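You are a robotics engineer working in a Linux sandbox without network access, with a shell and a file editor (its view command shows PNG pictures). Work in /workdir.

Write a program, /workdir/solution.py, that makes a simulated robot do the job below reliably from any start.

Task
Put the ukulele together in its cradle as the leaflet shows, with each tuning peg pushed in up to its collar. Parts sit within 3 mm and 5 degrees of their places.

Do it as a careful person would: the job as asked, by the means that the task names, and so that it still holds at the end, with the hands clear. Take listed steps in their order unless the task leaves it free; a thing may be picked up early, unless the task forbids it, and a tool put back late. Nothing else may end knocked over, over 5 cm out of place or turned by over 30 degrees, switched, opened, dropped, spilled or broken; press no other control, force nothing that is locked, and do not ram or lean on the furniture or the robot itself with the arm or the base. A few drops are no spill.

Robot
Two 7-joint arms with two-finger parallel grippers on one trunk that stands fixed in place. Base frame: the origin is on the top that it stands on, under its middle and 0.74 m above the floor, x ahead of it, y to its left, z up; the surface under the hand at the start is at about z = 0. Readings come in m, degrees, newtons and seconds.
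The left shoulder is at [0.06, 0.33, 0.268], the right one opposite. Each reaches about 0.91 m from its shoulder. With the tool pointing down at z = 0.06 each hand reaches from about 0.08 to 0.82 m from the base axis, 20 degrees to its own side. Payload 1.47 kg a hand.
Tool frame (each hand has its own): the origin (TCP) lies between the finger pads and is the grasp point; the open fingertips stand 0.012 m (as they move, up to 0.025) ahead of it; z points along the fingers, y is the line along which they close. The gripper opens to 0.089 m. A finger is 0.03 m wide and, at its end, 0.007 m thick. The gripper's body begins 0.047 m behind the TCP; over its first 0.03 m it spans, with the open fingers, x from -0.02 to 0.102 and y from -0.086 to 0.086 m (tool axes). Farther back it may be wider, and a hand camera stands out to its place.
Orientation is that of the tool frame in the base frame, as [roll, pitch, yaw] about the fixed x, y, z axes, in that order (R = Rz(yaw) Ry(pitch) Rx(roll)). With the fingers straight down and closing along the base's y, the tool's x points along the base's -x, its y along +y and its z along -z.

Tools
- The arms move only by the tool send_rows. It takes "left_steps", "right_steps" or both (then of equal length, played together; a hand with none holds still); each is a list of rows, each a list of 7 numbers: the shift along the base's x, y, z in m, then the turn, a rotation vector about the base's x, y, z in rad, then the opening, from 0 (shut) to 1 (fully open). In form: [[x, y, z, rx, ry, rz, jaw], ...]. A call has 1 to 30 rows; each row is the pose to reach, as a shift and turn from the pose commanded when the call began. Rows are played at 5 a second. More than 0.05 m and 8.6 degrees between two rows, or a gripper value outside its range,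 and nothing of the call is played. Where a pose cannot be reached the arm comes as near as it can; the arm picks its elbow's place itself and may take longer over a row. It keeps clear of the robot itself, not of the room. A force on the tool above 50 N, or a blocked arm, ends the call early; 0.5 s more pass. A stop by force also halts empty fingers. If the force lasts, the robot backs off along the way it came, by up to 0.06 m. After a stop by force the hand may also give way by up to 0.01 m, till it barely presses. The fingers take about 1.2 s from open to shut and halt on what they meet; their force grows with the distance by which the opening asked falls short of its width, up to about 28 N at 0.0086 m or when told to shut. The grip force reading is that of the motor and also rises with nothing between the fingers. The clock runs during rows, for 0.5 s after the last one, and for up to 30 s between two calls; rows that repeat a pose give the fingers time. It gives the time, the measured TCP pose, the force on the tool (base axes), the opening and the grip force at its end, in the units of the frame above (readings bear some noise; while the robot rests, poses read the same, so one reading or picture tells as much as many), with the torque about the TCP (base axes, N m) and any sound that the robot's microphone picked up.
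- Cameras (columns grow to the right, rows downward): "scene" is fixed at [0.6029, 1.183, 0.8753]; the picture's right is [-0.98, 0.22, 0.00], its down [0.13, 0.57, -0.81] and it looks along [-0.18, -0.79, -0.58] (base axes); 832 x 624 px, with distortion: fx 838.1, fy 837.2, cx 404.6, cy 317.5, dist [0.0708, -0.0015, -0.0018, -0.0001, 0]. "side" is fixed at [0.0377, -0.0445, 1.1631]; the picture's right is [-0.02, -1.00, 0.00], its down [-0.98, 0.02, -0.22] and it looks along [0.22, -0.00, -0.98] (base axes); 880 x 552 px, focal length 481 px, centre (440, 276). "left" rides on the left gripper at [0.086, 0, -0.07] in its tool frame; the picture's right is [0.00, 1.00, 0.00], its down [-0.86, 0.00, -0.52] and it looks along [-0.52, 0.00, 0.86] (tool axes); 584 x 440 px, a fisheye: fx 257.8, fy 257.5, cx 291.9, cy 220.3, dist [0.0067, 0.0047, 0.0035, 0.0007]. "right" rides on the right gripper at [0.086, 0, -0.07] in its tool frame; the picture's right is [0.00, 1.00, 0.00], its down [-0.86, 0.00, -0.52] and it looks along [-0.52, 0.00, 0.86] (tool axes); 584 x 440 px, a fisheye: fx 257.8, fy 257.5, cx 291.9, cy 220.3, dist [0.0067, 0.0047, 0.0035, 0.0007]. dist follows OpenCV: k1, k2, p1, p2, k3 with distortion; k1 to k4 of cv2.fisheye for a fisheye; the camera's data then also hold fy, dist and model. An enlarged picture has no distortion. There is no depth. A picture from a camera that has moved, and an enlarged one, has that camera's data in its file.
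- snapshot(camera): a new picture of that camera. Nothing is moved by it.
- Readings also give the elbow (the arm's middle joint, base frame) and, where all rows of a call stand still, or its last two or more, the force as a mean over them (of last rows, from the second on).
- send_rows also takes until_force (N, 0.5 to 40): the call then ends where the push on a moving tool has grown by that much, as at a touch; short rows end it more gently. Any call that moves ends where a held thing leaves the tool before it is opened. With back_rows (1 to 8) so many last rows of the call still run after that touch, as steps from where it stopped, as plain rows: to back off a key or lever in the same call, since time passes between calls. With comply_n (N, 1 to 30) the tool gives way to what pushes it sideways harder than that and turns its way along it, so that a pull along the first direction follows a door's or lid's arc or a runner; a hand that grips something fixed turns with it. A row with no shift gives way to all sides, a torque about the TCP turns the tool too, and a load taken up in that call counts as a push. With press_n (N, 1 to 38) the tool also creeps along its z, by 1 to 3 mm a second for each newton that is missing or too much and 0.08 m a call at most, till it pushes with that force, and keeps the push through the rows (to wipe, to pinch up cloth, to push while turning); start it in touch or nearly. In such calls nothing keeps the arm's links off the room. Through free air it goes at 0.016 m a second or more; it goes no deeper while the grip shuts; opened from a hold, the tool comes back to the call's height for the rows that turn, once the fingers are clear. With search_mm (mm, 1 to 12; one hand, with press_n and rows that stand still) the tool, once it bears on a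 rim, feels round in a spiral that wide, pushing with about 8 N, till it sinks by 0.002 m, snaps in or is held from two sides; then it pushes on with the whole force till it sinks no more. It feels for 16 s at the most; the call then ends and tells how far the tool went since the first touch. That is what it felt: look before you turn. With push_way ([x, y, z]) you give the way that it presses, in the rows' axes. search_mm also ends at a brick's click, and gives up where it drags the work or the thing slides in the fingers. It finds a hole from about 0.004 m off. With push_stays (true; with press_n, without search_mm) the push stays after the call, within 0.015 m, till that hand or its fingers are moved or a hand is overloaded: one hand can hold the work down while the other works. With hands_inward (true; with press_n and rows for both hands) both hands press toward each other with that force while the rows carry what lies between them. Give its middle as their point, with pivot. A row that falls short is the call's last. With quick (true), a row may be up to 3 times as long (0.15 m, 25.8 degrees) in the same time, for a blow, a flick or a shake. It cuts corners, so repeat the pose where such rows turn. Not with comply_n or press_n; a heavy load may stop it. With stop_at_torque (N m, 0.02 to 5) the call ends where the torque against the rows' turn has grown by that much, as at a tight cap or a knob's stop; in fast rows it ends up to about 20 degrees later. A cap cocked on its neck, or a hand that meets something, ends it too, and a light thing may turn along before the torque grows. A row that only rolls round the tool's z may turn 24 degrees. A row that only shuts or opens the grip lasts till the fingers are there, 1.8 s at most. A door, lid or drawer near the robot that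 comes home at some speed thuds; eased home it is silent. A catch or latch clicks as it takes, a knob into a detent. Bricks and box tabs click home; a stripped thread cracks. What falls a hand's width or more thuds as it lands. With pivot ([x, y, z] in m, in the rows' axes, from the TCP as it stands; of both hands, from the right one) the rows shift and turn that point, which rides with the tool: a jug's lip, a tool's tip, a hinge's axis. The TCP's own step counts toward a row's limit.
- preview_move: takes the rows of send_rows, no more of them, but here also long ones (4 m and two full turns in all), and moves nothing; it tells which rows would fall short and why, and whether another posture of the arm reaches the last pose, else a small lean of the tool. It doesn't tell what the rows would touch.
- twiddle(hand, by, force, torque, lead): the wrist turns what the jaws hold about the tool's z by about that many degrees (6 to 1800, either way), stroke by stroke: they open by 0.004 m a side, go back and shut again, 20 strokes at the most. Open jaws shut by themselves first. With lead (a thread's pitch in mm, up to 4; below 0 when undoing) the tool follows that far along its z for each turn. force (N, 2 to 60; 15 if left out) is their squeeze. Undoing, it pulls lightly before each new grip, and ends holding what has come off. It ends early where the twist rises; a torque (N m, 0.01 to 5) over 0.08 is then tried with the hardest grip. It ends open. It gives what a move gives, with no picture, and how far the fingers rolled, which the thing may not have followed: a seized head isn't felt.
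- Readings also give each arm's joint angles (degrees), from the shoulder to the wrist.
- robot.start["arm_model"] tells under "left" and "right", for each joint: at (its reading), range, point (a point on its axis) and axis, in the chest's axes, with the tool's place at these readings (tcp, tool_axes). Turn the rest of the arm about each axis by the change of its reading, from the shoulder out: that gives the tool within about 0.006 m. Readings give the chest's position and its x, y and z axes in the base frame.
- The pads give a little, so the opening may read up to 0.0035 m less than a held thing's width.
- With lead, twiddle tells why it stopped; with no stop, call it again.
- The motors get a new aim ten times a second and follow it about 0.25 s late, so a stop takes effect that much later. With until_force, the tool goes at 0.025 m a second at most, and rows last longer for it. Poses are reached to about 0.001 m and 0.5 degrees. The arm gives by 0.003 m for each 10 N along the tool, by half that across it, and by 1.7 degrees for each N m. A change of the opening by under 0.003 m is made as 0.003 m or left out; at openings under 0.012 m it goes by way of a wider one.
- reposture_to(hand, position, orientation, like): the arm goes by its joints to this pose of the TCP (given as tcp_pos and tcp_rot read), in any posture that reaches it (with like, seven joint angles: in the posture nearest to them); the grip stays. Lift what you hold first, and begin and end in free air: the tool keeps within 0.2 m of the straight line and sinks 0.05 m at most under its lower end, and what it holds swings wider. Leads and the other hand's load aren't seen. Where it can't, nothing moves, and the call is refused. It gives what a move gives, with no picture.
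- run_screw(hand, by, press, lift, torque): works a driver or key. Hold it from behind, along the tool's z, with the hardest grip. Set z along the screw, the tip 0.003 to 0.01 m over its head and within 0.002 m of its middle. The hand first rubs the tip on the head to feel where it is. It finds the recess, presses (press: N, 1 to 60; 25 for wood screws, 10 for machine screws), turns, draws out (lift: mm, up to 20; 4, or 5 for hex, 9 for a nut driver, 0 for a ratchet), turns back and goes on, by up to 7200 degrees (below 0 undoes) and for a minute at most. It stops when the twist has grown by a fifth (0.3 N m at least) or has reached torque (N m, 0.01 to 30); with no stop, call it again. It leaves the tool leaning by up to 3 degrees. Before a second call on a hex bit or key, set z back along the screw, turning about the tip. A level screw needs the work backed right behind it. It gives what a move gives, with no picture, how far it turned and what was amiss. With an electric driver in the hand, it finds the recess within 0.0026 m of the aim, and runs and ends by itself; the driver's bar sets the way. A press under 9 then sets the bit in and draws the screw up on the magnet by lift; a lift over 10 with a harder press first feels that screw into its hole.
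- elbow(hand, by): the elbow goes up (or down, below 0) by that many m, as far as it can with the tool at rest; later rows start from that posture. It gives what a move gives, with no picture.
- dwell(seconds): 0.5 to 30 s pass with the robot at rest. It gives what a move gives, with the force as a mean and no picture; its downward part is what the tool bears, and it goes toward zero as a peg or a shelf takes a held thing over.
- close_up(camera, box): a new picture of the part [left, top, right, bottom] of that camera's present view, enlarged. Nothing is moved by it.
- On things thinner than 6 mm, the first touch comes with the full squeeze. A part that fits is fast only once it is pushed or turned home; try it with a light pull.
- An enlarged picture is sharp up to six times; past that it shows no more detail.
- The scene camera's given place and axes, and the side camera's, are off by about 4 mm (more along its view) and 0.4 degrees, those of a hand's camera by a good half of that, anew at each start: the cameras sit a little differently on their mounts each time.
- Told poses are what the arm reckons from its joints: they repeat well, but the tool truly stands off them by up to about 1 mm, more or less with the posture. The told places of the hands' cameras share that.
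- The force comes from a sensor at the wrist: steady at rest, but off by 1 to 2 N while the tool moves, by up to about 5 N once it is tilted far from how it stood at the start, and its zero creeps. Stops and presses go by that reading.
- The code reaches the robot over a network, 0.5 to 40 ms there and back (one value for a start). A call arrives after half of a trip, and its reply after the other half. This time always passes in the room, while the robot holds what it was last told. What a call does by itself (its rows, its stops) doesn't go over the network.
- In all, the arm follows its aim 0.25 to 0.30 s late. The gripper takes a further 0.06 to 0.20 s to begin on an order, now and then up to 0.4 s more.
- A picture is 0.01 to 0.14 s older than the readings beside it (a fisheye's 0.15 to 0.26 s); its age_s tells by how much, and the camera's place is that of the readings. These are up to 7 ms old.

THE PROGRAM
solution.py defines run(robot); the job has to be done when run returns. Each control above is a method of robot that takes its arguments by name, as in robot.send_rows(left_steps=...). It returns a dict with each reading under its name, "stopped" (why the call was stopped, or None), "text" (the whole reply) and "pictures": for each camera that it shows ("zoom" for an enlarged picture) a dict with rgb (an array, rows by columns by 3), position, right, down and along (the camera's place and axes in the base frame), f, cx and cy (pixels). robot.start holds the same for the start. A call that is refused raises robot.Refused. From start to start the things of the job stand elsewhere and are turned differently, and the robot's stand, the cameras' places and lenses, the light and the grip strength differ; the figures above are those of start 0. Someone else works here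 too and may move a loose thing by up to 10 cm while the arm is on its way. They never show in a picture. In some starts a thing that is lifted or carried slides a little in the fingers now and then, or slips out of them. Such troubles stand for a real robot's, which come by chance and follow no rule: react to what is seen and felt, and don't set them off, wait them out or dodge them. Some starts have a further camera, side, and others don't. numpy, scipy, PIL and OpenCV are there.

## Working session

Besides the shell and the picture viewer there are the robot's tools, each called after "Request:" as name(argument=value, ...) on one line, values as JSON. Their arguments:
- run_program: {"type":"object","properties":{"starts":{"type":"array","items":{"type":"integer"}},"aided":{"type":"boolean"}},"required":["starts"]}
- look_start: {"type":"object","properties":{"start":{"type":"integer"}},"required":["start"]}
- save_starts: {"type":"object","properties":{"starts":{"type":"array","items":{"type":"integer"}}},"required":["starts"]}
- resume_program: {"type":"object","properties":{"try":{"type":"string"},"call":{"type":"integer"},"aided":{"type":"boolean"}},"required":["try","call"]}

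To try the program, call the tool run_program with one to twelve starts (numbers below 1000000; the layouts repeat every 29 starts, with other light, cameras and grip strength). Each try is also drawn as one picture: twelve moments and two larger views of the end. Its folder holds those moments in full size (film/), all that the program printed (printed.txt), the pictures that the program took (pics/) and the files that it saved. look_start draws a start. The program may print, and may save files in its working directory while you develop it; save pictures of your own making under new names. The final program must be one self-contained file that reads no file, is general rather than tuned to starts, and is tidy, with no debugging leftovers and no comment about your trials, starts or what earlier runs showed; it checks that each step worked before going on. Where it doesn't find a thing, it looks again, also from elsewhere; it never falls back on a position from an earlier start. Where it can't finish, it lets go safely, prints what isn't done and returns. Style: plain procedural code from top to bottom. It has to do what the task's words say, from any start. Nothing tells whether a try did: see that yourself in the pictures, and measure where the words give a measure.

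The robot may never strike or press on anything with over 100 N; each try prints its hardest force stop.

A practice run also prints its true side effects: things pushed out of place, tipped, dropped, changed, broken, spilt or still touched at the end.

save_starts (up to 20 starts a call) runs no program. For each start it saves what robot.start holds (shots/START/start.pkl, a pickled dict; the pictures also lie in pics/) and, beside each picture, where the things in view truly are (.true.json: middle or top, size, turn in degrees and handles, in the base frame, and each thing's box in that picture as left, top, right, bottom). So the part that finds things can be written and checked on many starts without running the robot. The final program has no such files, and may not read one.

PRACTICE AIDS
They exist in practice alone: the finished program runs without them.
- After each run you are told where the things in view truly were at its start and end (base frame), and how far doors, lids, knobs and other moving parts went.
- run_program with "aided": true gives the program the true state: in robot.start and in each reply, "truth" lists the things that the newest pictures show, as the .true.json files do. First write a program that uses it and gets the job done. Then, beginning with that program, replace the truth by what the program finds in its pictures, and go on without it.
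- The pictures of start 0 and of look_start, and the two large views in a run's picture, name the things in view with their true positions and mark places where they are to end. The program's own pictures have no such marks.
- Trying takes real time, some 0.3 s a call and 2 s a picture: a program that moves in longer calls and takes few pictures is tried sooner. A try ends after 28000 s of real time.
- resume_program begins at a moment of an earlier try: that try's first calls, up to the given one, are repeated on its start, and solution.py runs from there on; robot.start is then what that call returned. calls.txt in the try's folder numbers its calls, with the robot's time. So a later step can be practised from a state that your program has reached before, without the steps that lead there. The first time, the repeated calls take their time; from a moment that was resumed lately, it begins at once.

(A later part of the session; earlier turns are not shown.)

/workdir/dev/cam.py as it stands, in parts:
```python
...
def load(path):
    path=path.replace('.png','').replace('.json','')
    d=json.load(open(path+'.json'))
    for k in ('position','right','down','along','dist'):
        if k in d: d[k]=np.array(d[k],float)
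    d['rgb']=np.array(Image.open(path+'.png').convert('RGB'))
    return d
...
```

```bash
cd /workdir; for f in runs/0{1,2,3}*/dbg.txt; do a=$(grep -c "RESULT peg" $f); b=$(grep -m1 "examined rosette False" $f | cut -d' ' -f1); c=$(grep -m1 "centred" $f | cut -d' ' -f3-); p=$(grep -m1 "RESULT peg" $f | cut -d' ' -f1); [ -n "$c" ] && echo "$(echo $f | cut -c6-17) pegs $a $p jump:$b $c"; done | cut -c1-110; sed -n '/^def ring_model/,/^def /p;/^def soundboard_model/,/^def /p' src/c_parts.py
```

```text
026_start175 pegs 0  jump: 20 [0.1 0.14 5.6 0.08 -0.01 -0.01]
026_start178 pegs 4 [811] jump:[1255] 29 [0.49 -0.33 7.02 -0.3 0.02 0.02]
026_start179 pegs 4 [756] jump: 29 [0.26 -0.07 5.71 0.0 0.07 -0.08]
026_start190 pegs 4 [822] jump: 7 [-0.0 0.03 6.23 0.0 -0.27 0.06]
026_start194 pegs 4 [921] jump: 14 [0.15 -0.11 6.65 0.21 0.09 -0.05]
026_start196 pegs 0  jump: 0 [-0.08 0.04 6.31 0.09 -0.19 -0.04]
026_start201 pegs 0  jump: 29 [-0.26 -0.81 6.75 -0.06 -0.05 -0.07]
027_start204 pegs 4 [928] jump: 26 [0.14 0.21 5.4 -0.08 -0.03 -0.05]
027_start209 pegs 4 [755] jump:[1259] 5 [0.1 -0.05 5.51 0.37 -0.18 0.11]
027_start211 pegs 4 [843] jump: 11 [-0.07 0.13 5.88 -0.05 -0.24 -0.11]
027_start217 pegs 4 [965] jump:[1518] 7 [-0.12 -0.06 6.88 0.05 -0.41 -0.1]
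027_start223 pegs 0  jump: 0 [-0.04 -0.05 5.75 -0.01 0.05 -0.05]
027_start225 pegs 4 [822] jump:[1317] 29 [-0.7 -0.22 5.1 -0.08 -0.39 0.02]
027_start230 pegs 0  jump: 29 [-0.57 0.57 6.43 0.12 -0.12 0.07]
032_start235 pegs 4 [741] jump:[1326] 11 [-0.03 -0.01 5.76 0.01 -0.43 -0.34]
032_start239 pegs 4 [716] jump: 15 [0.13 -0.06 5.55 -0.3 0.12 -0.3]
032_start243 pegs 4 [743] jump: 16 [-0.1 0.09 6.38 0.14 0.04 -0.16]
032_start249 pegs 4 [739] jump:[1251] 4 [-0.0 -0.11 7.03 -0.01 -0.22 -0.1]
032_start250 pegs 4 [760] jump: 0 [0.01 0.06 6.12 0.15 0.07 0.25]
032_start251 pegs 4 [743] jump: 13 [-0.13 0.11 5.74 0.27 -0.33 0.45]
032_start253 pegs 4 [783] jump: 28 [-0.13 -0.17 6.29 -0.08 -0.12 -0.11]
033_start242 pegs 4 [1233] jump: 25 [0.25 0.06 6.2 -0.1 0.22 -0.07]
033_start255 pegs 4 [715] jump: 26 [-0.09 -0.23 5.93 -0.09 -0.07 -0.19]
033_start256 pegs 0  jump: 22 [-0.02 -0.15 6.13 -0.15 0.31 -0.11]
033_start260 pegs 4 [675] jump:[1194] 1 [-0.08 -0.04 6.47 0.26 0.19 -0.02]
033_start261 pegs 4 [803] jump:[1442] 29 [0.16 -0.3 5.92 0.3 -0.07 -0.08]
033_start262 pegs 4 [941] jump:[1477] 17 [0.09 0.08 5.96 0.12 0.09 0.19]
033_start267 pegs 4 [994] jump: 14 [0.15 -0.12 6.34 0.08 0.13 0.28]
033_start269 pegs 3 [822] jump: 4 [0.03 -0.07 5.71 -0.26 0.29 -0.0]
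def ring_model():
    pieces = [turned([(28.8, -4), (28.8, 0)], sides=72), turned([(20.5, -12), (22.5, -10), (22.5, -4)], drawn=False),
              line(circle(18.2, (0, 0, -12), sides=72), -UP)]
    inlay = (18.2, 0), (21.0, -1), (22.45, 1), (25.0, -1), (26.45, 1)
    return model_of(pieces + [line(circle(radius, (0, 0, 0), sides=72), light=light) for radius, light in inlay], 2)


def bridge_model():
```

```bash
cd /workdir/dev; cat logger.py | cut -c1-200; python - <<'E'
import pickle
L=pickle.load(open('/workdir/runs/032_start235/log.pkl','rb'))
import collections
print(collections.Counter((n,'truth' in r,len(r.get('truth') or [])>0) for n,kw,r in L))
r=[r for n,kw,r in L if r.get('truth')][40];print(r['truth'][:3] if isinstance(r['truth'],list) else r['truth'])
E
```

```text
# development wrapper
import pickle as _pk, time as _time, traceback as _tb
_LOG, _TXT, _SHOW = [], [], []


def _fmt(x):
    if isinstance(x, (np.ndarray, float, np.floating)) or (isinstance(x, tuple) and x and isinstance(x[0], (float, np.floating))):
        return str(np.round(x, 2).tolist()).replace(', ', ' ')
    return str(x)


def dbg(*a):
    _TXT.append('[%d] ' % (len(_LOG) - 1) + ' '.join(map(_fmt, a)))


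def dbg_show(tag, views, model, pose, screens):
    names = {id(k.model): n for n, k in KINDS.items()}; names[id(CRADLE)] = 'cradle'
    _SHOW.append((len(_LOG) - 1, tag, [(v.call, v.pose.copy()) for v in views], names[id(model)], pose, [(names[id(m)], p) for m, p in screens if id(m) in names]))


def pstr(T):
    return _fmt(T[:3, 3] / MM) + _fmt(Rotation.from_matrix(T[:3, :3]).as_euler('xyz', degrees=True))


_picture = picture


def picture(*a, **k):
    v = _picture(*a, **k); v.call = len(_LOG) - 1
    return v


class _Proxy:
    def __init__(self, robot):
        self._r = robot; self.start = robot.start; self.Refused = robot.Refused
        _LOG.append(('start', {}, {k: v for k, v in robot.start.items() if k != 'pictures'}))

    def __getattr__(self, name):
        def call(**kw):
            try:
                r = getattr(self._r, name)(**kw)
            except self._r.Refused as e:
                _LOG.append((name, kw, {'refused': str(e)})); dbg('REFUSED', name, e); raise
            _LOG.append((name, kw, {k: v for k, v in r.items() if k != 'pictures'}))
            if name != 'close_up':
                for l in r['text'].split('\n'):
                    if not l.startswith(('clock:', 'left_', 'right_', 'chest ', 'left joints', 'right joints', 'head pan', 'stops so far', 'hardest press')): dbg('SAYS', l.split('; the commanded')[0].
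            return r
        return call


_STATES = {}
_install = install


def install(cell, part):
    _STATES[len(_LOG) - 1] = _pk.dumps(dict(things=[{k: getattr(t, k) for k in ('pose', 'strayed', 'fitted', 'home', 'hardest_push') if hasattr(t, k)} for t in cell.things],
        arms=[dict(mount=a.mount, table=a.table, jaw=a.jaw) for a in cell.arms], cell=dict(near=cell.near, far=cell.far, bare=cell.bare.astype('f4'))))
    return _install(cell, part)


_run = run


def run(robot):
    t0 = _time.time(); c0 = _time.process_time()
    try:
        _run(_Proxy(robot))
    except Exception:
        dbg(_tb.format_exc()); raise
    finally:
        dbg('real', _time.time() - t0, 'cpu', _time.process_time() - c0, 'MB', __import__('resource').getrusage(0).ru_maxrss // 1024)
        _pk.dump(_LOG, open('log.pkl', 'wb')); _pk.dump(_SHOW, open('show.pkl', 'wb')); _pk.dump(_STATES, open('states.pkl', 'wb')); open('dbg.txt', 'w').write('\n'.join(_TXT) + '\n')
Counter({('send_rows', True, True): 751, ('close_up', True, True): 302, ('reposture_to', True, True): 216, ('dwell', True, True): 183, ('reposture_to', False, False): 3, ('start', True, True): 1})
[{'name': 'spruce brace', 'centre': [0.526, -0.372, 0.008], 'size': [0.01, 0.128, 0.016], 'yaw': -175.0, 'tilt': 0, 'foot_top_z': [0.0, 0.016]}, {'name': 'ukulele neck', 'centre': [0.475, -0.097, 0.03], 'size': [0.306, 0.056, 0.049], 'yaw': -90.0, 'tilt': 0, 'foot_top_z': [0.006, 0.055]}, {'name': 'spruce soundboard', 'centre': [0.376, 0.513, 0.018], 'size': [0.24, 0.162, 0.019], 'yaw': 171.0, 'tilt': 7, 'foot_top_z': [-0.004, 0.039]}]
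```

```bash
cd /workdir; ls; ls runs | tail -40; ls dev; wc -l src/*.py
```

```text
dev
pics
runs
shots
solution.py
src
start0
tmp
024_start170
024_start171
024_start172
025_start172
026_start175
026_start178
026_start179
026_start180
026_start190
026_start194
026_start196
026_start201
027_start204
027_start208
027_start209
027_start211
027_start217
027_start223
027_start225
027_start230
028_start223
029_start223
030_start208
031_start230
032_start235
032_start239
032_start242
032_start243
032_start249
032_start250
032_start251
032_start253
033_start242
033_start255
033_start256
033_start260
033_start261
033_start262
033_start267
033_start269
ba.py
build.sh
c1.py
c2.py
cal0.pkl
cal7.pkl
cam.py
d.sh
d7.py
e1.py
e2.py
e3.py
e4.py
ed.py
ff.py
fit1.pkl
fit2.pkl
fr.py
fromshow.py
gcr.py
jolt.py
k1.py
k2.py
k3.py
k4.py
land.py
lg.py
live.py
logger.py
m1.py
m2.py
m3.py
m4.py
met.py
mfit.py
mini.py
mk.sh
mock.py
mock_extra.py
nk.py
old
oor.py
pegs.py
pg.sh
pics.py
plot.py
rel.py
replay.sh
resume.py
ry.py
show.py
slips.py
st.py
sv.py
sw.py
t7.py
t8.py
t9.py
tab.py
tj.py
tr.sh
tt.sh
two.sh
u1.py
u10.py
u11.py
u12.py
u13.py
u14.py
u15.py
u16.py
u17.py
u2.py
u20.py
u21.py
u3.py
u30.py
u31.py
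u32.py
u33.py
u34.py
u4.py
u5.py
u6.py
u7.py
u8.py
u9.py
v1.py
v2.py
v3.py
v4.py
v5.py
v6.py
v7.py
v8.py
xbuild.sh
   106 src/a_base.py
    80 src/b_shape.py
   134 src/c_parts.py
    59 src/c_parts2.py
   180 src/d_fit.py
   164 src/d_look.py
    67 src/e_arm.py
   132 src/f_room.py
   202 src/g_move.py
   175 src/h_survey.py
   260 src/i_plan.py
   303 src/j_pick.py
   366 src/k_fit.py
   193 src/m_run.py
  2421 total
```

```bash
cd /workdir/dev; cat lg.py; cat logger.py; cat build.sh; cat tt.sh; cat d.sh
```

```text
# lg.py run start from to [hand]: prints the calls
import sys,pickle,numpy as np
n,s,a,b=map(int,sys.argv[1:5]);L=pickle.load(open('/workdir/runs/%03d_start%d/log.pkl'%(n,s),'rb'))
f=lambda x,d=0:' '.join(f'{v:.{d}f}' for v in x)
for i in range(a,min(b+1,len(L))):
    name,kw,r=L[i]
    if name=='close_up': continue
    h=kw.get('hand') or ('left' if 'left_steps' in kw else 'right' if 'right_steps' in kw else None)
    if h is None: continue
    o={k:v for k,v in kw.items() if k not in('hand','position','orientation','like','push_way') and 'steps' not in k}
    t=f'{i} {name[:4]} {h[0]} '+(f"like[{f(kw['like'])}] " if 'like' in kw else f"n{len(kw[h+'_steps'])}[{f(np.array(kw[h+'_steps'][-1][:3])*1e3,1)}] " if name=='send_rows' else '')+(str(o) if o else '')
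    if 'refused' in r: print(t,'REFUSED',r['refused'][:60]);continue
    print(t,f"p[{f(np.array(r[h+'_tcp_pos'])*1e3,1)}]",f"q[{f(r[h+'_joint angles'])}]" if '-f' not in sys.argv else f"r[{f(r[h+'_tcp_rot'],1)}] F[{f(r[h+'_wrist_force'],1)}] M[{f(r[h+'_moment'],2)}] o{r[h+'_opening']*1e3:.1f}",(r.get('stopped') or '')[:50])


# development wrapper
import pickle as _pk, time as _time, traceback as _tb
_LOG, _TXT, _SHOW = [], [], []


def _fmt(x):
    if isinstance(x, (np.ndarray, float, np.floating)) or (isinstance(x, tuple) and x and isinstance(x[0], (float, np.floating))):
        return str(np.round(x, 2).tolist()).replace(', ', ' ')
    return str(x)


def dbg(*a):
    _TXT.append('[%d] ' % (len(_LOG) - 1) + ' '.join(map(_fmt, a)))


def dbg_show(tag, views, model, pose, screens):
    names = {id(k.model): n for n, k in KINDS.items()}; names[id(CRADLE)] = 'cradle'
    _SHOW.append((len(_LOG) - 1, tag, [(v.call, v.pose.copy()) for v in views], names[id(model)], pose, [(names[id(m)], p) for m, p in screens if id(m) in names]))


def pstr(T):
    return _fmt(T[:3, 3] / MM) + _fmt(Rotation.from_matrix(T[:3, :3]).as_euler('xyz', degrees=True))


_picture = picture


def picture(*a, **k):
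    v = _picture(*a, **k); v.call = len(_LOG) - 1
    return v


class _Proxy:
    def __init__(self, robot):
        self._r = robot; self.start = robot.start; self.Refused = robot.Refused
        _LOG.append(('start', {}, {k: v for k, v in robot.start.items() if k != 'pictures'}))

    def __getattr__(self, name):
        def call(**kw):
            try:
                r = getattr(self._r, name)(**kw)
            except self._r.Refused as e:
                _LOG.append((name, kw, {'refused': str(e)})); dbg('REFUSED', name, e); raise
            _LOG.append((name, kw, {k: v for k, v in r.items() if k != 'pictures'}))
            if name != 'close_up':
                for l in r['text'].split('\n'):
                    if not l.startswith(('clock:', 'left_', 'right_', 'chest ', 'left joints', 'right joints', 'head pan', 'stops so far', 'hardest press')): dbg('SAYS', l.split('; the commanded')[0].replace('the force on the tool changed by as much as was asked','touch')[:170])
            return r
        return call


_STATES = {}
_install = install


def install(cell, part):
    _STATES[len(_LOG) - 1] = _pk.dumps(dict(things=[{k: getattr(t, k) for k in ('pose', 'strayed', 'fitted', 'home', 'hardest_push') if hasattr(t, k)} for t in cell.things],
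        arms=[dict(mount=a.mount, table=a.table, jaw=a.jaw) for a in cell.arms], cell=dict(near=cell.near, far=cell.far, bare=cell.bare.astype('f4'))))
    return _install(cell, part)


_run = run


def run(robot):
    t0 = _time.time(); c0 = _time.process_time()
    try:
        _run(_Proxy(robot))
    except Exception:
        dbg(_tb.format_exc()); raise
    finally:
        dbg('real', _time.time() - t0, 'cpu', _time.process_time() - c0, 'MB', __import__('resource').getrusage(0).ru_maxrss // 1024)
        _pk.dump(_LOG, open('log.pkl', 'wb')); _pk.dump(_SHOW, open('show.pkl', 'wb')); _pk.dump(_STATES, open('states.pkl', 'wb')); open('dbg.txt', 'w').write('\n'.join(_TXT) + '\n')
#!/bin/bash
# build.sh [final]: concatenates src/ into solution.py; the dev build keeps dbg lines and adds the logger
cd /workdir
if [ "$1" = final ]; then cat src/*.py | grep -vE '^\s*dbg(_show)?\(' > solution.py; else cat src/*.py dev/logger.py > solution.py; fi
python3 -m py_compile solution.py && rm -rf __pycache__ && wc -l solution.py
#!/bin/bash
# tt.sh run: only the troubles
for f in /workdir/runs/$(printf %03d $1)_start*/dbg.txt; do echo -n "$(basename $(dirname $f) | cut -c10-): "; grep "TROUBLE\|Error" $f | sed 's/ TROUBLE\( the\)\?//;s/ @ install\/\(fetch\/pick_up\/\)\?/ @/;s/\/\(glide\|send\|balk\|miss\|take_readings\)//g' | uniq -c -f1 | sed 's/^ *1 //;s/^ *\([0-9]\+\) /\1x/' | tr '\n' ';'; echo; done
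#!/bin/bash
# d.sh run start a b: dbg lines of these calls
awk -v a=$3 -v b=$4 '{n=substr($1,2)+0; if(n>=a&&n<=b) print substr($0,1,190)}' /workdir/runs/$(printf %03d $1)_start$2/dbg.txt
```

```bash
cd /workdir/src; cat k_fit.py
```

```text
# ---------------------------------------------------------------- fitting a part

SEATED = 1.5
SLIDING = "string guide", "peg"
HEADSTOCK_WIDTH = 56.1
STAND_OFF = 0.007
LOOSE_HOST = spread((2.5, 2.5, 0.7), (0.2, 0.2, 0.5))
KNOWN_HOST = spread(0.2, 0.07)


def nearest_seat(thing, pose=None):
    """Of the like poses in which a part may be seated, the one that is turned least from a pose, by default its own."""
    return min((seat for _, seat in seats_of(thing)), key=lambda seat: gap(seat, thing.pose if pose is None else pose)[1])


def still_out(thing):
    """How far, in mm, the part has yet to go in at the joint that lags most."""
    return np.max((apply(nearest_seat(thing), thing.joints) - apply(thing.pose, thing.joints)) @ way_in(thing)) / MM


def off_line(thing):
    """How far, in mm, the middle of a part is from the line along which it goes in."""
    return norm(np.cross(apply(nearest_seat(thing), thing.kind.middle) - centre_of(thing), way_in(thing))) / MM


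def started(thing):
    """Whether the part is in line with its seat and some way in."""
    return off_line(thing) < 4 and gap(nearest_seat(thing), thing.pose)[1] < 10 and -3 < still_out(thing) < thing.depth - 2.5


def at_hole(thing):
    """Whether the part is a peg that stands where, unless it is held, only its hole can bear it."""
    return thing.name == "peg" and off_line(thing) < 8 and abs(still_out(thing)) < thing.depth + 12


def in_slot(thing):
    """Whether the part is the string guide and stands in its slot, along which it is free to slide."""
    upright = gap(nearest_seat(thing), thing.pose)[1] < 10
    return thing.name == "string guide" and upright and off_line(thing) < 16 and abs(still_out(thing)) < SEATED


def is_home(thing):
    return started(thing) and still_out(thing) < SEATED and not (in_slot(thing) and off_line(thing) > SEATED)


def tool_at(arm, out):
    """The pose of the tool that holds its load in line with the seat, so many mm out of it."""
    return shift(*-way_in(arm.load) * out * MM) @ nearest_seat(arm.load, arm.goal.pose) @ inv(arm.hold)


def note_pose(cell, thing, pose):
    """Give a thing a new pose; the parts fitted to it go along."""
    for part in cell.things:
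        if part.host is thing and part.fitted:
            note_pose(cell, part, pose @ inv(thing.pose) @ part.pose)
    thing.pose = pose


def follow_neck(cell, peg, views):
    """Measure the neck at a peg's hole. It swings in the cradle, and one edge of its slots is much like the next."""
    neck, screens = peg.host, screens_for(cell, peg.host, peg)
    poses = [neck.pose] + [neck.host.home @ turn("z", swing) @ neck.seat for swing in np.linspace(*both(1.5), 7)]
    best = best_fit([guess_of(neck.kind.model, pose, LOOSE_HOST, pose @ peg.seat) for pose in poses], views, screens)
    dbg("neck", best.score, step_between(final_pose(peg), best.pose @ peg.seat) / spread(1, 1))
    if best.score < FAINT:
        raise RuntimeError("the headstock cannot be made out")
    note_pose(cell, neck, best.pose)


def measure_joint(cell, thing, views, guess=None):
    """Measure a part and what it goes into in the same views; gives the part's edge score.

    A host that was seen well before the part hid it keeps its place, unless another one fits clearly better.
    """
    if thing.name == "peg":
        follow_neck(cell, thing, views)
    host, joint = thing.host, shift(*apply(nearest_seat(thing), thing.joints).mean(axis=0))
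    guess, screens, options = guess or guess_of(thing.kind.model, thing.pose, spread(2.5, 3)), screens_for(cell, thing, host), []
    for handicap, doubt in [(0, KNOWN_HOST)] * thing.host_known + [(0.08, LOOSE_HOST)]:
        seen_host, seen_part = refit([guess_of(host.kind.model, host.pose, doubt, joint), guess], views, screens)
        options.append((handicap - max(seen_host.score, SURE - 0.1), seen_host, seen_part))
        if seen_host.score > 0.7:
            break
    _, seen_host, seen_part = cheapest(options)
    dbg("sight", len(views), (*[each[1].score for each in options], seen_part.score), "host", step_between(joint, seen_host.pose @ inv(host.pose) @ joint) / spread(1, 1), "part", step_between(thing.pose, seen_part.pose) / spread(1, 1))
    dbg_show("host", views, seen_host.model, seen_host.pose, screens)
    dbg_show("part", views, seen_part.model, seen_part.pose, screens)
    if seen_host.score > FAINT:
        note_pose(cell, host, seen_host.pose)
    if seen_host.score > SURE and thing.name != "peg":
        thing.host_known = True
    if seen_part.score > FAINT:
        thing.pose = seen_part.pose
    return seen_part.score


def sight_seat(cell, arms, thing):
    """Measure a part at its seat, from the working hand and the watching one."""
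    arm, seat = arms[0], nearest_seat(thing)
    around = (thing.joints[:, None] + np.array(corners(both(30), both(30), [0])) * MM).reshape(-1, 3)
    close = np.vstack([apply(thing.pose, around), apply(seat, around)])
    whole = np.vstack([close, apply(thing.pose, thing.kind.hull)])
    views = [picture(cell, each, points) for each in arms for points in ([close, whole] if thing.name == "neck" else [whole])]
    if measure_joint(cell, thing, views, arm.load and guess_in_hand(arm)) < FAINT:
        raise RuntimeError(f"the {thing.name} cannot be made out at its seat")
    arm.hold = inv(arm.tool) @ thing.pose


def examine(cell, parts):
    """Look at some parts that ought to be at their seats from all round, and note which of them are home."""
    views = circle_over(cell, cell.arms, np.vstack([apply(part.pose, part.kind.hull) + 0.015 * np.array(corner)
                                                    for part in parts for corner in corners(both(1), both(1), [0])]))
    for part in parts:
        if part.name in SLIDING:
            slid = [guess_of(part.kind.model, part.pose @ shift_mm(x), spread(1.5, 1)) for x in range(-15, 16, 3)]
            part.pose = best_fit(slid, views, screens_for(cell, part)).pose
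        part.host_known = False
        part.strayed = measure_joint(cell, part, views) < FAINT + 0.1
        part.fitted = not part.strayed and is_home(part)
        dbg("examined", part.name, part.fitted, still_out(part), step_between(np.eye(4), inv(nearest_seat(part)) @ part.pose) / spread(1, 1))


def bring_to_seat(cell, arm):
    """Carry the load to its seat, which is measured from the side first, since the load may hide it."""
    thing = arm.load
    step_aside(cell, arm, tool_at(arm, thing.depth + 8), arm.goal.joints)
    sight_seat(cell, [arm], thing)
    move(cell, arm, raised(arm, tool_at(arm, thing.depth + 8)))


def with_watcher(cell, arm, thing, posture):
    """The working hand, and the other one if it could be brought to watch the seat."""
    points = thing.kind.model.point
    near = apply(nearest_seat(thing), thinned(points[cdist(points, thing.joints).min(axis=1) < 0.03], 0.005))
    watcher = other_arm(cell, arm)
    make_way_for(cell, thing)
    park(cell, watcher)
    return [arm, watcher] if watch(cell, watcher, near - way_in(thing) * (thing.depth + 4) * MM, posture) else [arm]


def feel_about(cell, arm, radius):
    """Slide the load round in a spiral under a light push, so that it finds its way down."""
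    turns = np.linspace(0, 6 * np.pi, 27)
    spiral = np.c_[np.cos(turns), np.sin(turns)] * np.linspace(0.3, radius, 27)[:, None] * MM
    send(cell, arm, np.pad(spiral, ((0, 3), (0, 4))), press_n=3, push_way=[0, 0, -1])


def lower_in(cell, arms, thing):
    """Lower the held part into its seat; where it catches, feel about, and failing that lift it and aim anew."""
    arm = arms[0]
    for trial in range(5):
        for out in 12, 4:
            move(cell, arm, tool_at(arm, thing.depth + out), 5)
            sight_seat(cell, arms, thing)
        glide(cell, arm, tool_at(arm, thing.depth + 2), 1)
        for out, enough in (thing.depth - 4.5, thing.depth - 2.3), (-3, SEATED):
            glide(cell, arm, tool_at(arm, out), 0.7, until_force=3 + trial)
            dbg("fed", still_out(thing), "of", thing.depth, step_between(nearest_seat(thing), thing.pose) / spread(1, 1))
            if still_out(thing) > enough:
                feel_about(cell, arm, 1.2 + 0.3 * trial)
                dbg("felt", still_out(thing), arm.force)
            sight_seat(cell, arms, thing)
            dbg("seen", still_out(thing), step_between(nearest_seat(thing), thing.pose) / spread(1, 1))
            if still_out(thing) > enough:
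                break
        else:
            return
        glide(cell, arm, shift_mm(z=thing.depth + 6 - still_out(thing)) @ arm.aim, 2)
    raise RuntimeError(f"the {thing.name} does not go in")


def centre_over(cell, arms, thing):
    """Hold a loosely fitting part in the mouth of its hole, clear of the wall all round, so that it sinks in by itself."""
    arm = arms[0]
    for out in thing.depth + 12, thing.depth + 4:
        move(cell, arm, tool_at(arm, out), 5)
        sight_seat(cell, arms, thing)
    unloaded = arm.force[2]
    glide(cell, arm, tool_at(arm, thing.drop), 0.7, until_force=3)
    sight_seat(cell, arms, thing)
    for nudge in range(30):
        if off_line(thing) < 0.1 + 0.006 * nudge:
            break
        step = 0.4 * step_between(arm.tool, tool_at(arm, thing.drop)) + cell.chance.normal(0, spread(0.08, 0.04))
        step[2] += 0.3 * MM * beyond(arm.force[2] - unloaded, 1.5)
        send(cell, arm, [step, step])
    dbg("centred", nudge, step_between(nearest_seat(thing), thing.pose) / spread(1, 1))
    if off_line(thing) > 1 or still_out(thing) > thing.depth - 0.5:
        raise RuntimeError(f"the {thing.name} does not go in")


def square_up(cell, guide, place):
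    """Slide the string guide, and the fretboard beside it, to a place, by closing the fingers almost to its length."""
    opening = np.ptp(guide.kind.hull[:, 0]) / MM + 1
    tools = [place @ turn("z", side) @ shift_mm(z=fingertip(opening) - 8.3) @ POINTING_DOWN for side in both(90)]
    make_way_for(cell, guide)
    _, joints, arm, tool = cheapest((*comfort(cell, arm, tool), arm, tool) for arm in cell.arms for tool in tools)
    park(cell, other_arm(cell, arm))
    set_jaw(cell, arm, opening + 2 * gap(guide.pose, place)[0] + 16)
    travel(cell, arm, shift(z=0.02) @ tool, joints)
    glide(cell, arm, tool, 2, until_force=4)
    if gap(arm.tool, tool)[0] < 3:
        set_jaw(cell, arm, opening)
        set_jaw(cell, arm, opening + 14)
        note_pose(cell, guide.host, shift(*(place - nearest_seat(guide))[:3, 3]) @ guide.host.pose)
        guide.pose = nearest_seat(guide)
    move(cell, arm, shift(z=0.03) @ tool)


def straighten(cell, guide):
    """Pushing the pegs in swings the neck in the cradle and lets the string guide walk; bring both back in line."""
    examine(cell, [guide])
    seat = nearest_seat(guide)
    if in_slot(guide) and not guide.strayed:
        square_up(cell, guide, seat @ shift((inv(seat) @ final_pose(guide))[0, 3]))


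# ---------------------------------------------------------------- the pegs

@functools.lru_cache(maxsize=None)
def stances(flat):
    """Poses of the tool, as (handicap, pose), whose shut fingers stand against the y-z plane from the side of +x.

    Against a flat face, a corner of the fingertips will do too.
    """
    options = []
    for heading, along, outward in itertools.product((0, 90, 180, 270), range(-60, 61, 15), (0, 16)):
        axes = turn("y", outward) @ turn("x", along) @ turn("z", heading) @ POINTING_DOWN @ shift_mm(z=8 - fingertip(0))
        fingers = apply(axes, gripper_model(0).skin) / MM
        options.append((abs(along) / 40 + outward / 14, shift_mm(-fingers[np.abs(fingers[:, 2]) < 5, 0].min()) @ axes))
        if flat:
            axes = turn("y", 16) @ axes @ turn("z", 45)
            corner = cheapest(apply(axes, np.multiply(corners(both(15), both(7), [fingertip(0)]), MM)))
            options.append((abs(along) / 40 + 1.5, shift(*-corner - 2 * MM * UP) @ axes))
    return by_cost(options)


def stance(cell, arm, faces, beside, obstacles):
    """The best way to stand shut fingers against one of some faces, each given by a frame whose x points out of it.

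    beside lists postures of the other arm. Gives (cost, joints above the place, face, tool pose).
    """
    best = np.inf, None, None, None
    for face, (handicap, against) in itertools.product(faces, stances(len(faces) > 1)):
        pose, near = face @ against, face @ shift(STAND_OFF) @ against
        cost = handicap + 2 * (face is not faces[0]) + 0.7 * (gap(arm.tool, pose)[1] > 5) + 4 * balks_at(cell, arm, pose)
        strain, joints = best_posture(cell, arm, pose, beside=beside) if cost < best[0] else (np.inf, None)
        if cost + strain < best[0]:
            cost += crowding(cell, obstacles, shift(z=-0.004) @ near, 0, 0)
            above, lifted = best_posture(cell, arm, shift(z=0.07) @ near, joints, beside)
            if cost + max(strain, above) < best[0] and bend_between(joints, lifted) < 45:
                best = cost + max(strain, above), lifted, face, pose
    return best


def stand_back(cell, arms):
    """Take the hands off the faces that they stand against, so that they do not drag the neck along as they leave."""
    steps = [np.outer(np.minimum(np.arange(1, 8) / 5, 1), np.r_[arm.way_back, 0, 0, 0]) for arm in arms]
    for arm in arms:
        arm.way_back = np.zeros(3)
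    if np.any(steps):
        send(cell, arms[0], *steps)


def stand_against(cell, arm, peg, faces, beside):
    """Stand shut fingers lightly against one of some faces; gives the pose that the tool aimed at."""
    cost, joints, face, pose = stance(cell, arm, faces, beside, obstacles_near(cell, peg, nearest_seat(peg)))
    if cost == np.inf:
        raise RuntimeError(f"the {arm.name} hand has no room at the headstock")
    dbg("stance", arm.name, cost, pstr(inv(face) @ pose), joints.round())
    near = shift(*face[:3, 0] * STAND_OFF) @ pose
    set_jaw(cell, arm, 0)
    if np.any(np.greater(gap(arm.tool, near), (6, 4))):
        travel(cell, arm, shift(z=0.02) @ near, joints)
        move(cell, arm, near, 5)
    arm.way_back = face[:3, 0] * STAND_OFF
    glide(cell, arm, pose, 1, until_force=4)
    return pose


def far_faces(cell, peg):
    """Where a peg may be backed, the neck being in line with the body: on the peg opposite, else on the headstock."""
    face = final_pose(peg) @ shift_mm(HEADSTOCK_WIDTH)
    face[2, 3] = (peg.host.pose @ peg.seat)[2, 3]
    if any(other.fitted and other.seat[0, 3] == peg.seat[0, 3] for other in named(cell, "peg")):
        return [face @ shift(-peg.kind.hull[:, 0].min())]
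    return [face @ shift_mm(y=y) for y in (0, -18, 18)]


def squeeze(cell, arms, peg, distance, most, post=None):
    """Push a peg in by a distance (mm), or till it is home, while the other hand bears the push instead of the cradle.

    The arms give way like springs, so both are steered by their readings and unwound together afterwards.
    If the backing hand has a post, the hands first carry the headstock till it stands there.
    """
    push, starts, rests = np.r_[way_in(peg), 0, 0, 0], [arm.aim for arm in arms], [arm.force for arm in arms]
    aims, yielded, out, slack, station, sliding = starts, np.zeros((2, 6)), still_out(peg), 0, 0, peg.hardest_push
    for _ in range(70):
        gone = np.array([step_between(start, arm.tool) for start, arm in zip(starts, arms)])
        felt = np.pad(np.subtract([arm.force for arm in arms], rests), ((0, 0), (0, 3)))
        closed, force, backing = (gone[0] - gone[1]) @ push / MM, -felt[0] @ push, felt[1] @ push
        slack = min(closed, 6) if min(force - 2, backing - 1) < 0 else slack
        sliding = max(sliding, force) if closed - slack < out - 1.5 else sliding
        peg.hardest_push = max(peg.hardest_push, force)
        dbg("squeeze", closed - slack, force, backing, gone[1, :3] / MM, felt[:, 1:3].ravel())
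        if closed - slack > distance or force > min(most, sliding + 6):
            break
        give = 0.4 * np.clip(beyond(force - backing, 0.7), *both(3.5)) * (abs(station) < 8)
        station -= give
        yielded = np.clip(yielded + 0.2 * MM * beyond(felt - np.outer(felt @ push, push), 1.2), *both(1.5 * MM))
        wanted = np.outer([closed + station, station], push * MM) + yielded
        steps = np.outer([1.4 - give, -0.4], push * MM) + 0.6 * (wanted - gone)
        aims = list(map(nudged, aims, steps))
        if send(cell, arms[0], *[np.outer([0.5, 1], step) for step in steps]):
            aims, post = [arm.tool for arm in arms], None
            break
    shares = np.minimum(np.arange(1, 13) / 10, 1)
    if post is not None:
        step = np.clip(step_between(arms[1].tool, post), *both(spread((6, 6, 0), 0)))
        aims = [nudged(aim, step) for aim in aims]
        send(cell, arms[0], np.outer(shares, step), np.outer(shares, step))
        dbg("carried", step[:2] / MM, arms[0].force, arms[1].force)
    send(cell, arms[0], *[np.outer(shares, step_between(aim, arm.tool)) for aim, arm in zip(aims, arms)])
    dbg("unwound", arms[0].force, arms[1].force)


def start_peg(cell, arms, peg):
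    """Push the held peg part of the way in; the fingers' grip is too weak for the rest."""
    arm, backer = arms
    move(cell, arm, tool_at(arm, peg.depth + 8), 8)
    stand_against(cell, backer, peg, far_faces(cell, peg), [arm.joints, arm.goal.joints])
    sight_seat(cell, arms, peg)
    first_hold = arm.hold
    for _ in range(4):
        if not started(peg):
            move(cell, arm, tool_at(arm, peg.depth + 3), 3)
            sight_seat(cell, arms, peg)
            glide(cell, arm, tool_at(arm, peg.depth), 1)
        squeeze(cell, arms, peg, 7, 25)
        sight_seat(cell, arms, peg)
        dbg("seen", still_out(peg), step_between(nearest_seat(peg), peg.pose) / spread(1, 1))
        if still_out(peg) < 15 or gap(first_hold, arm.hold)[0] > 3:
            break
    if not started(peg):
        raise RuntimeError("the peg does not go in")


def press_home(cell, arms, peg):
    """Push a started peg home by the end of its button, between the shut fingers of both hands.

    Before they let go, the hands bring the neck back in line with the cradle.
    """
    (arm, backer), neck = arms, peg.host
    end = neck.pose @ peg.seat @ shift(peg.kind.hull[:, 0].min() - still_out(peg) * MM) @ turn("z", 180)
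    crept = neck.pose[:3, 0] * (step_between(final_pose(neck), neck.pose)[:3] @ neck.pose[:3, 0])
    stand_back(cell, arms)
    stand_against(cell, arm, peg, [end], backer.joints)
    post = stand_against(cell, backer, peg, far_faces(cell, peg), arm.joints)
    squeeze(cell, arms, peg, still_out(peg) + 5, 40, shift(*-beyond(crept, MM)) @ post)
    note_pose(cell, neck, final_pose(neck))
    peg.pose = nearest_seat(peg)
    stand_back(cell, arms)
    for each in arms:
        move(cell, each, shift(z=0.04) @ each.tool)
```

```bash
cd /workdir/dev; cat > ros.py <<'E'
import sys,pickle,numpy as np
for n,s in [(26,178),(27,209),(27,217),(27,225),(32,235),(32,249),(26,175),(26,179),(26,180),(26,190),(26,194),(27,204),(27,211),(32,239),(32,243),(32,250)]:
    try: L=pickle.load(open('/workdir/runs/%03d_start%d/log.pkl'%(n,s),'rb'))
    except Exception as e: print(n,s,e); continue
    print('==',n,s,len(L))
    last=None;lasti=0;seated=False
    for i,(name,kw,r) in enumerate(L):
        for t in r.get('truth') or []:
            if t['name'].startswith('rosette'):
                c=np.array(t['centre'])
                if not seated:
                    if abs(c[2]-.061)<.0015 and last is not None and abs(last[2]-.061)<.0015 and 0.25<c[0]<.34: seated=True; print('  seated',i,c,t.get('yaw'),t.get('tilt'))
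                elif np.abs(c-last).max()>.0015: 
                    print('  moved',lasti,'->',i,last,c,t.get('yaw'),t.get('tilt')); 
                    if abs(c[2]-.061)>.003 or np.abs(c-last).max()>.01: seated=False
                last=c;lasti=i
E
python3 ros.py
```

```text
== 26 178 1394
  seated 416 [0.318 0.137 0.061] -71.0 0
  moved 435 -> 436 [0.319 0.137 0.061] [0.319 0.137 0.091] -71.0 0
  seated 465 [0.319 0.136 0.061] -57.0 0
  moved 1043 -> 1044 [0.322 0.137 0.061] [0.322 0.156 0.069] -38.0 0
  seated 1301 [0.319 0.137 0.061] 69.0 0
== 27 209 1363
  seated 395 [0.27  0.085 0.061] 104.0 0
  moved 683 -> 684 [0.27  0.086 0.061] [0.268 0.069 0.069] 117.0 0
  seated 1305 [0.269 0.087 0.061] 86.0 0
== 27 217 1622
  seated 597 [0.32  0.135 0.061] -145.0 0
  moved 933 -> 934 [0.32  0.136 0.062] [0.328 0.128 0.069] 137.0 11
  seated 1561 [0.32  0.137 0.061] -62.0 0
== 27 225 1431
  seated 393 [0.269 0.085 0.061] -87.0 0
  moved 725 -> 726 [0.268 0.086 0.061] [0.271 0.091 0.068] -115.0 16
  seated 1373 [0.27  0.086 0.061] -140.0 0
== 32 235 1456
  seated 410 [0.321 0.136 0.061] 138.0 0
  moved 1214 -> 1215 [0.32  0.137 0.061] [0.321 0.137 0.064] 121.0 6
  seated 1217 [0.321 0.138 0.061] 120.0 0
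  moved 1217 -> 1218 [0.321 0.138 0.061] [0.224 0.157 0.046] 177.0 72
  seated 1394 [0.321 0.137 0.061] -110.0 0
== 32 249 1347
  seated 384 [0.32  0.085 0.061] 124.0 0
  moved 655 -> 656 [0.32  0.085 0.061] [0.322 0.104 0.069] 39.0 0
  seated 1285 [0.319 0.087 0.061] -157.0 0
== 26 175 859
  seated 410 [0.271 0.086 0.061] 127.0 0
== 26 179 1179
  seated 427 [0.32  0.135 0.061] 176.0 0
== 26 180 591
== 26 190 1310
  seated 506 [0.319 0.135 0.061] -71.0 0
== 26 194 2216
  seated 403 [0.269 0.085 0.061] -113.0 0
== 27 204 1419
  seated 419 [0.27  0.086 0.061] -94.0 0
== 27 211 1352
  seated 442 [0.27  0.086 0.061] -4.0 0
== 32 239 1356
  seated 326 [0.32  0.136 0.061] 83.0 0
== 32 243 1280
  seated 420 [0.321 0.135 0.061] 46.0 0
== 32 250 1281
  seated 436 [0.319 0.136 0.061] -108.0 0
```

```bash
cd /workdir/dev; for x in "26 178 1040 1045" "27 209 680 685" "27 217 930 935" "27 225 722 727" "32 235 1211 1219" "32 249 652 657"; do echo "== $x"; python3 lg.py $x -f | cut -c1-220; done
```

```text
== 26 178 1040 1045
1040 send l n2[0.7 0.2 -0.0]  p[249.3 -152.2 62.3] r[-163.6 -14.8 -94.5] F[-12.2 -0.7 0.0] M[-0.14 0.10 -0.07] o0.0 
1041 send l n12[-8.7 -1.9 0.3]  p[249.3 -152.0 62.4] r[-163.8 -14.8 -94.5] F[-2.1 1.4 -0.9] M[-0.17 0.01 -0.07] o0.0 
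1044 send r n3[0.0 0.0 0.0]  p[376.9 -154.6 69.3] r[179.8 0.4 0.8] F[0.7 0.0 0.4] M[0.01 0.13 -0.02] o27.9 
1045 send r n7[-0.2 -0.2 39.6]  p[376.5 -155.5 109.2] r[179.8 0.4 0.8] F[0.7 -0.3 0.3] M[0.05 0.13 -0.02] o27.9 
== 27 209 680 685
680 send l n2[1.3 -0.1 0.0]  p[208.5 -208.0 71.4] r[-179.8 14.7 0.2] F[-2.6 0.2 0.0] M[-0.03 -0.05 0.03] o20.8 
681 send l n2[1.8 -0.1 0.1]  p[209.0 -208.2 71.4] r[-179.6 14.7 0.3] F[-4.1 2.2 1.2] M[-0.02 -0.04 0.10] o20.8 
682 send l n2[0.7 0.0 0.1]  p[209.8 -208.7 71.3] r[-179.6 14.5 0.7] F[-4.7 0.1 0.3] M[-0.04 -0.03 0.01] o20.8 
683 send l n2[-0.2 0.3 0.2]  p[210.2 -208.4 71.9] r[-179.6 14.6 0.6] F[-3.8 0.1 -0.4] M[-0.03 0.00 0.01] o20.8 
684 send l n2[0.5 0.2 -0.2]  p[211.4 -208.7 72.2] r[-179.8 14.6 0.4] F[-3.3 -1.0 0.4] M[-0.06 -0.03 -0.02] o21.1 
685 send l n2[0.9 0.3 -0.4]  p[211.3 -208.6 72.0] r[-179.8 14.6 0.3] F[-4.2 -0.8 0.9] M[-0.07 -0.01 -0.03] o21.1 
== 27 217 930 935
930 send l n2[1.0 0.1 0.1]  p[242.8 -156.2 64.1] r[-179.9 -0.4 -179.6] F[-10.9 0.2 0.0] M[-0.04 0.04 -0.03] o0.0 
931 send l n2[1.0 0.3 0.1]  p[242.7 -155.5 63.7] r[-179.7 0.1 179.9] F[-10.6 0.0 -0.2] M[-0.02 0.05 -0.02] o0.0 
932 send l n2[1.0 -0.1 0.3]  p[244.1 -155.7 64.3] r[-179.9 0.0 180.0] F[-10.8 0.0 -0.2] M[0.00 0.06 -0.03] o0.0 
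933 send l n2[1.4 -0.0 -0.1]  p[245.5 -155.8 64.0] r[-179.6 -0.4 -179.4] F[-11.1 -0.3 0.0] M[-0.01 0.04 -0.05] o0.0 
934 send l n2[1.9 0.1 0.1]  p[247.7 -155.6 63.7] r[-179.9 0.0 -179.7] F[-11.1 0.4 0.0] M[-0.02 0.06 -0.01] o0.0 
935 send l n2[2.2 -0.0 0.3]  p[250.3 -155.6 64.3] r[-179.9 0.0 -179.7] F[-11.3 0.1 -0.4] M[-0.02 0.05 -0.02] o0.0 
== 27 225 722 727
722 send l n12[-0.4 0.3 -0.2]  p[209.6 -208.4 73.3] r[-179.2 16.5 0.7] F[-3.8 -1.0 -1.1] M[-0.01 -0.08 -0.04] o20.8 
725 send l n2[1.5 0.2 -0.1]  p[209.8 -208.1 73.4] r[-179.2 16.7 0.5] F[-5.8 -0.6 -0.5] M[-0.03 -0.05 -0.02] o20.8 
726 send l n2[0.7 -0.0 -0.2]  p[210.1 -208.1 73.6] r[-179.3 16.9 0.5] F[-5.4 -0.5 -0.4] M[-0.02 -0.06 -0.01] o20.8 
727 send l n2[1.4 0.0 -0.3]  p[210.6 -208.0 72.7] r[-179.2 16.9 0.5] F[-6.3 0.0 -0.1] M[-0.02 -0.06 0.01] o20.8 
== 32 235 1211 1219
1211 send l n2[1.0 0.3 0.2]  p[250.1 -197.3 63.2] r[180.0 -15.2 -90.4] F[-11.8 0.4 1.3] M[0.03 0.13 0.01] o0.0 
1212 send l n2[0.7 0.3 0.4]  p[250.6 -197.1 64.2] r[180.0 -15.2 -90.4] F[-11.6 -1.0 1.0] M[0.01 0.14 -0.01] o0.0 
1213 send l n2[0.4 0.2 -0.2]  p[251.0 -197.1 63.8] r[180.0 -15.2 -90.4] F[-12.3 -1.0 1.6] M[0.06 0.11 0.02] o0.0 
1214 send l n2[0.1 0.2 0.0]  p[250.8 -197.1 64.1] r[-179.9 -14.7 -90.1] F[-12.1 -1.1 1.0] M[0.03 0.13 -0.01] o0.0 
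1215 send l n2[0.3 0.2 -0.1]  p[250.8 -197.0 64.1] r[-179.9 -14.7 -90.1] F[-12.0 -1.0 1.1] M[0.01 0.14 -0.01] o0.0 
1216 send l n2[0.3 0.1 -0.1]  p[251.2 -196.9 63.6] r[-179.9 -15.2 -90.4] F[-12.4 -0.8 1.6] M[0.03 0.14 -0.01] o0.0 
1217 send l n2[0.0 0.0 0.2]  p[250.8 -196.8 64.0] r[179.6 -15.2 -90.0] F[-12.4 -0.9 1.2] M[0.00 0.14 -0.01] o0.0 
1218 send l n2[0.3 -0.0 -0.1]  p[250.6 -196.6 63.4] r[179.5 -15.1 -90.1] F[-13.7 0.0 2.0] M[0.02 0.14 0.00] o0.0 
1219 send l n2[0.4 -0.1 0.3]  p[250.1 -196.7 63.6] r[180.0 -15.1 -90.1] F[-14.8 0.4 1.8] M[0.01 0.15 -0.04] o0.0 
== 32 249 652 657
652 send l n2[1.5 0.2 -0.1]  p[254.4 -207.2 70.3] r[179.7 0.2 0.0] F[-6.8 0.5 -0.2] M[0.06 0.13 0.02] o20.8 
653 send l n2[1.5 0.1 0.2]  p[254.9 -207.4 70.3] r[179.9 0.3 -0.1] F[-7.3 -1.3 -0.8] M[0.06 0.16 -0.04] o20.8 
654 send l n2[1.3 0.2 0.2]  p[255.9 -207.3 70.3] r[180.0 0.3 -0.1] F[-8.5 -0.7 0.0] M[0.06 0.14 -0.03] o20.8 
655 send l n2[1.3 0.1 0.2]  p[257.2 -207.3 70.2] r[180.0 -0.1 -0.1] F[-8.4 -0.5 -0.3] M[0.05 0.18 -0.02] o20.8 
656 send l n12[-6.5 -1.4 -1.9]  p[256.8 -207.5 70.1] r[-180.0 -0.1 0.2] F[-1.0 0.1 0.4] M[0.06 0.05 0.00] o20.8 
```

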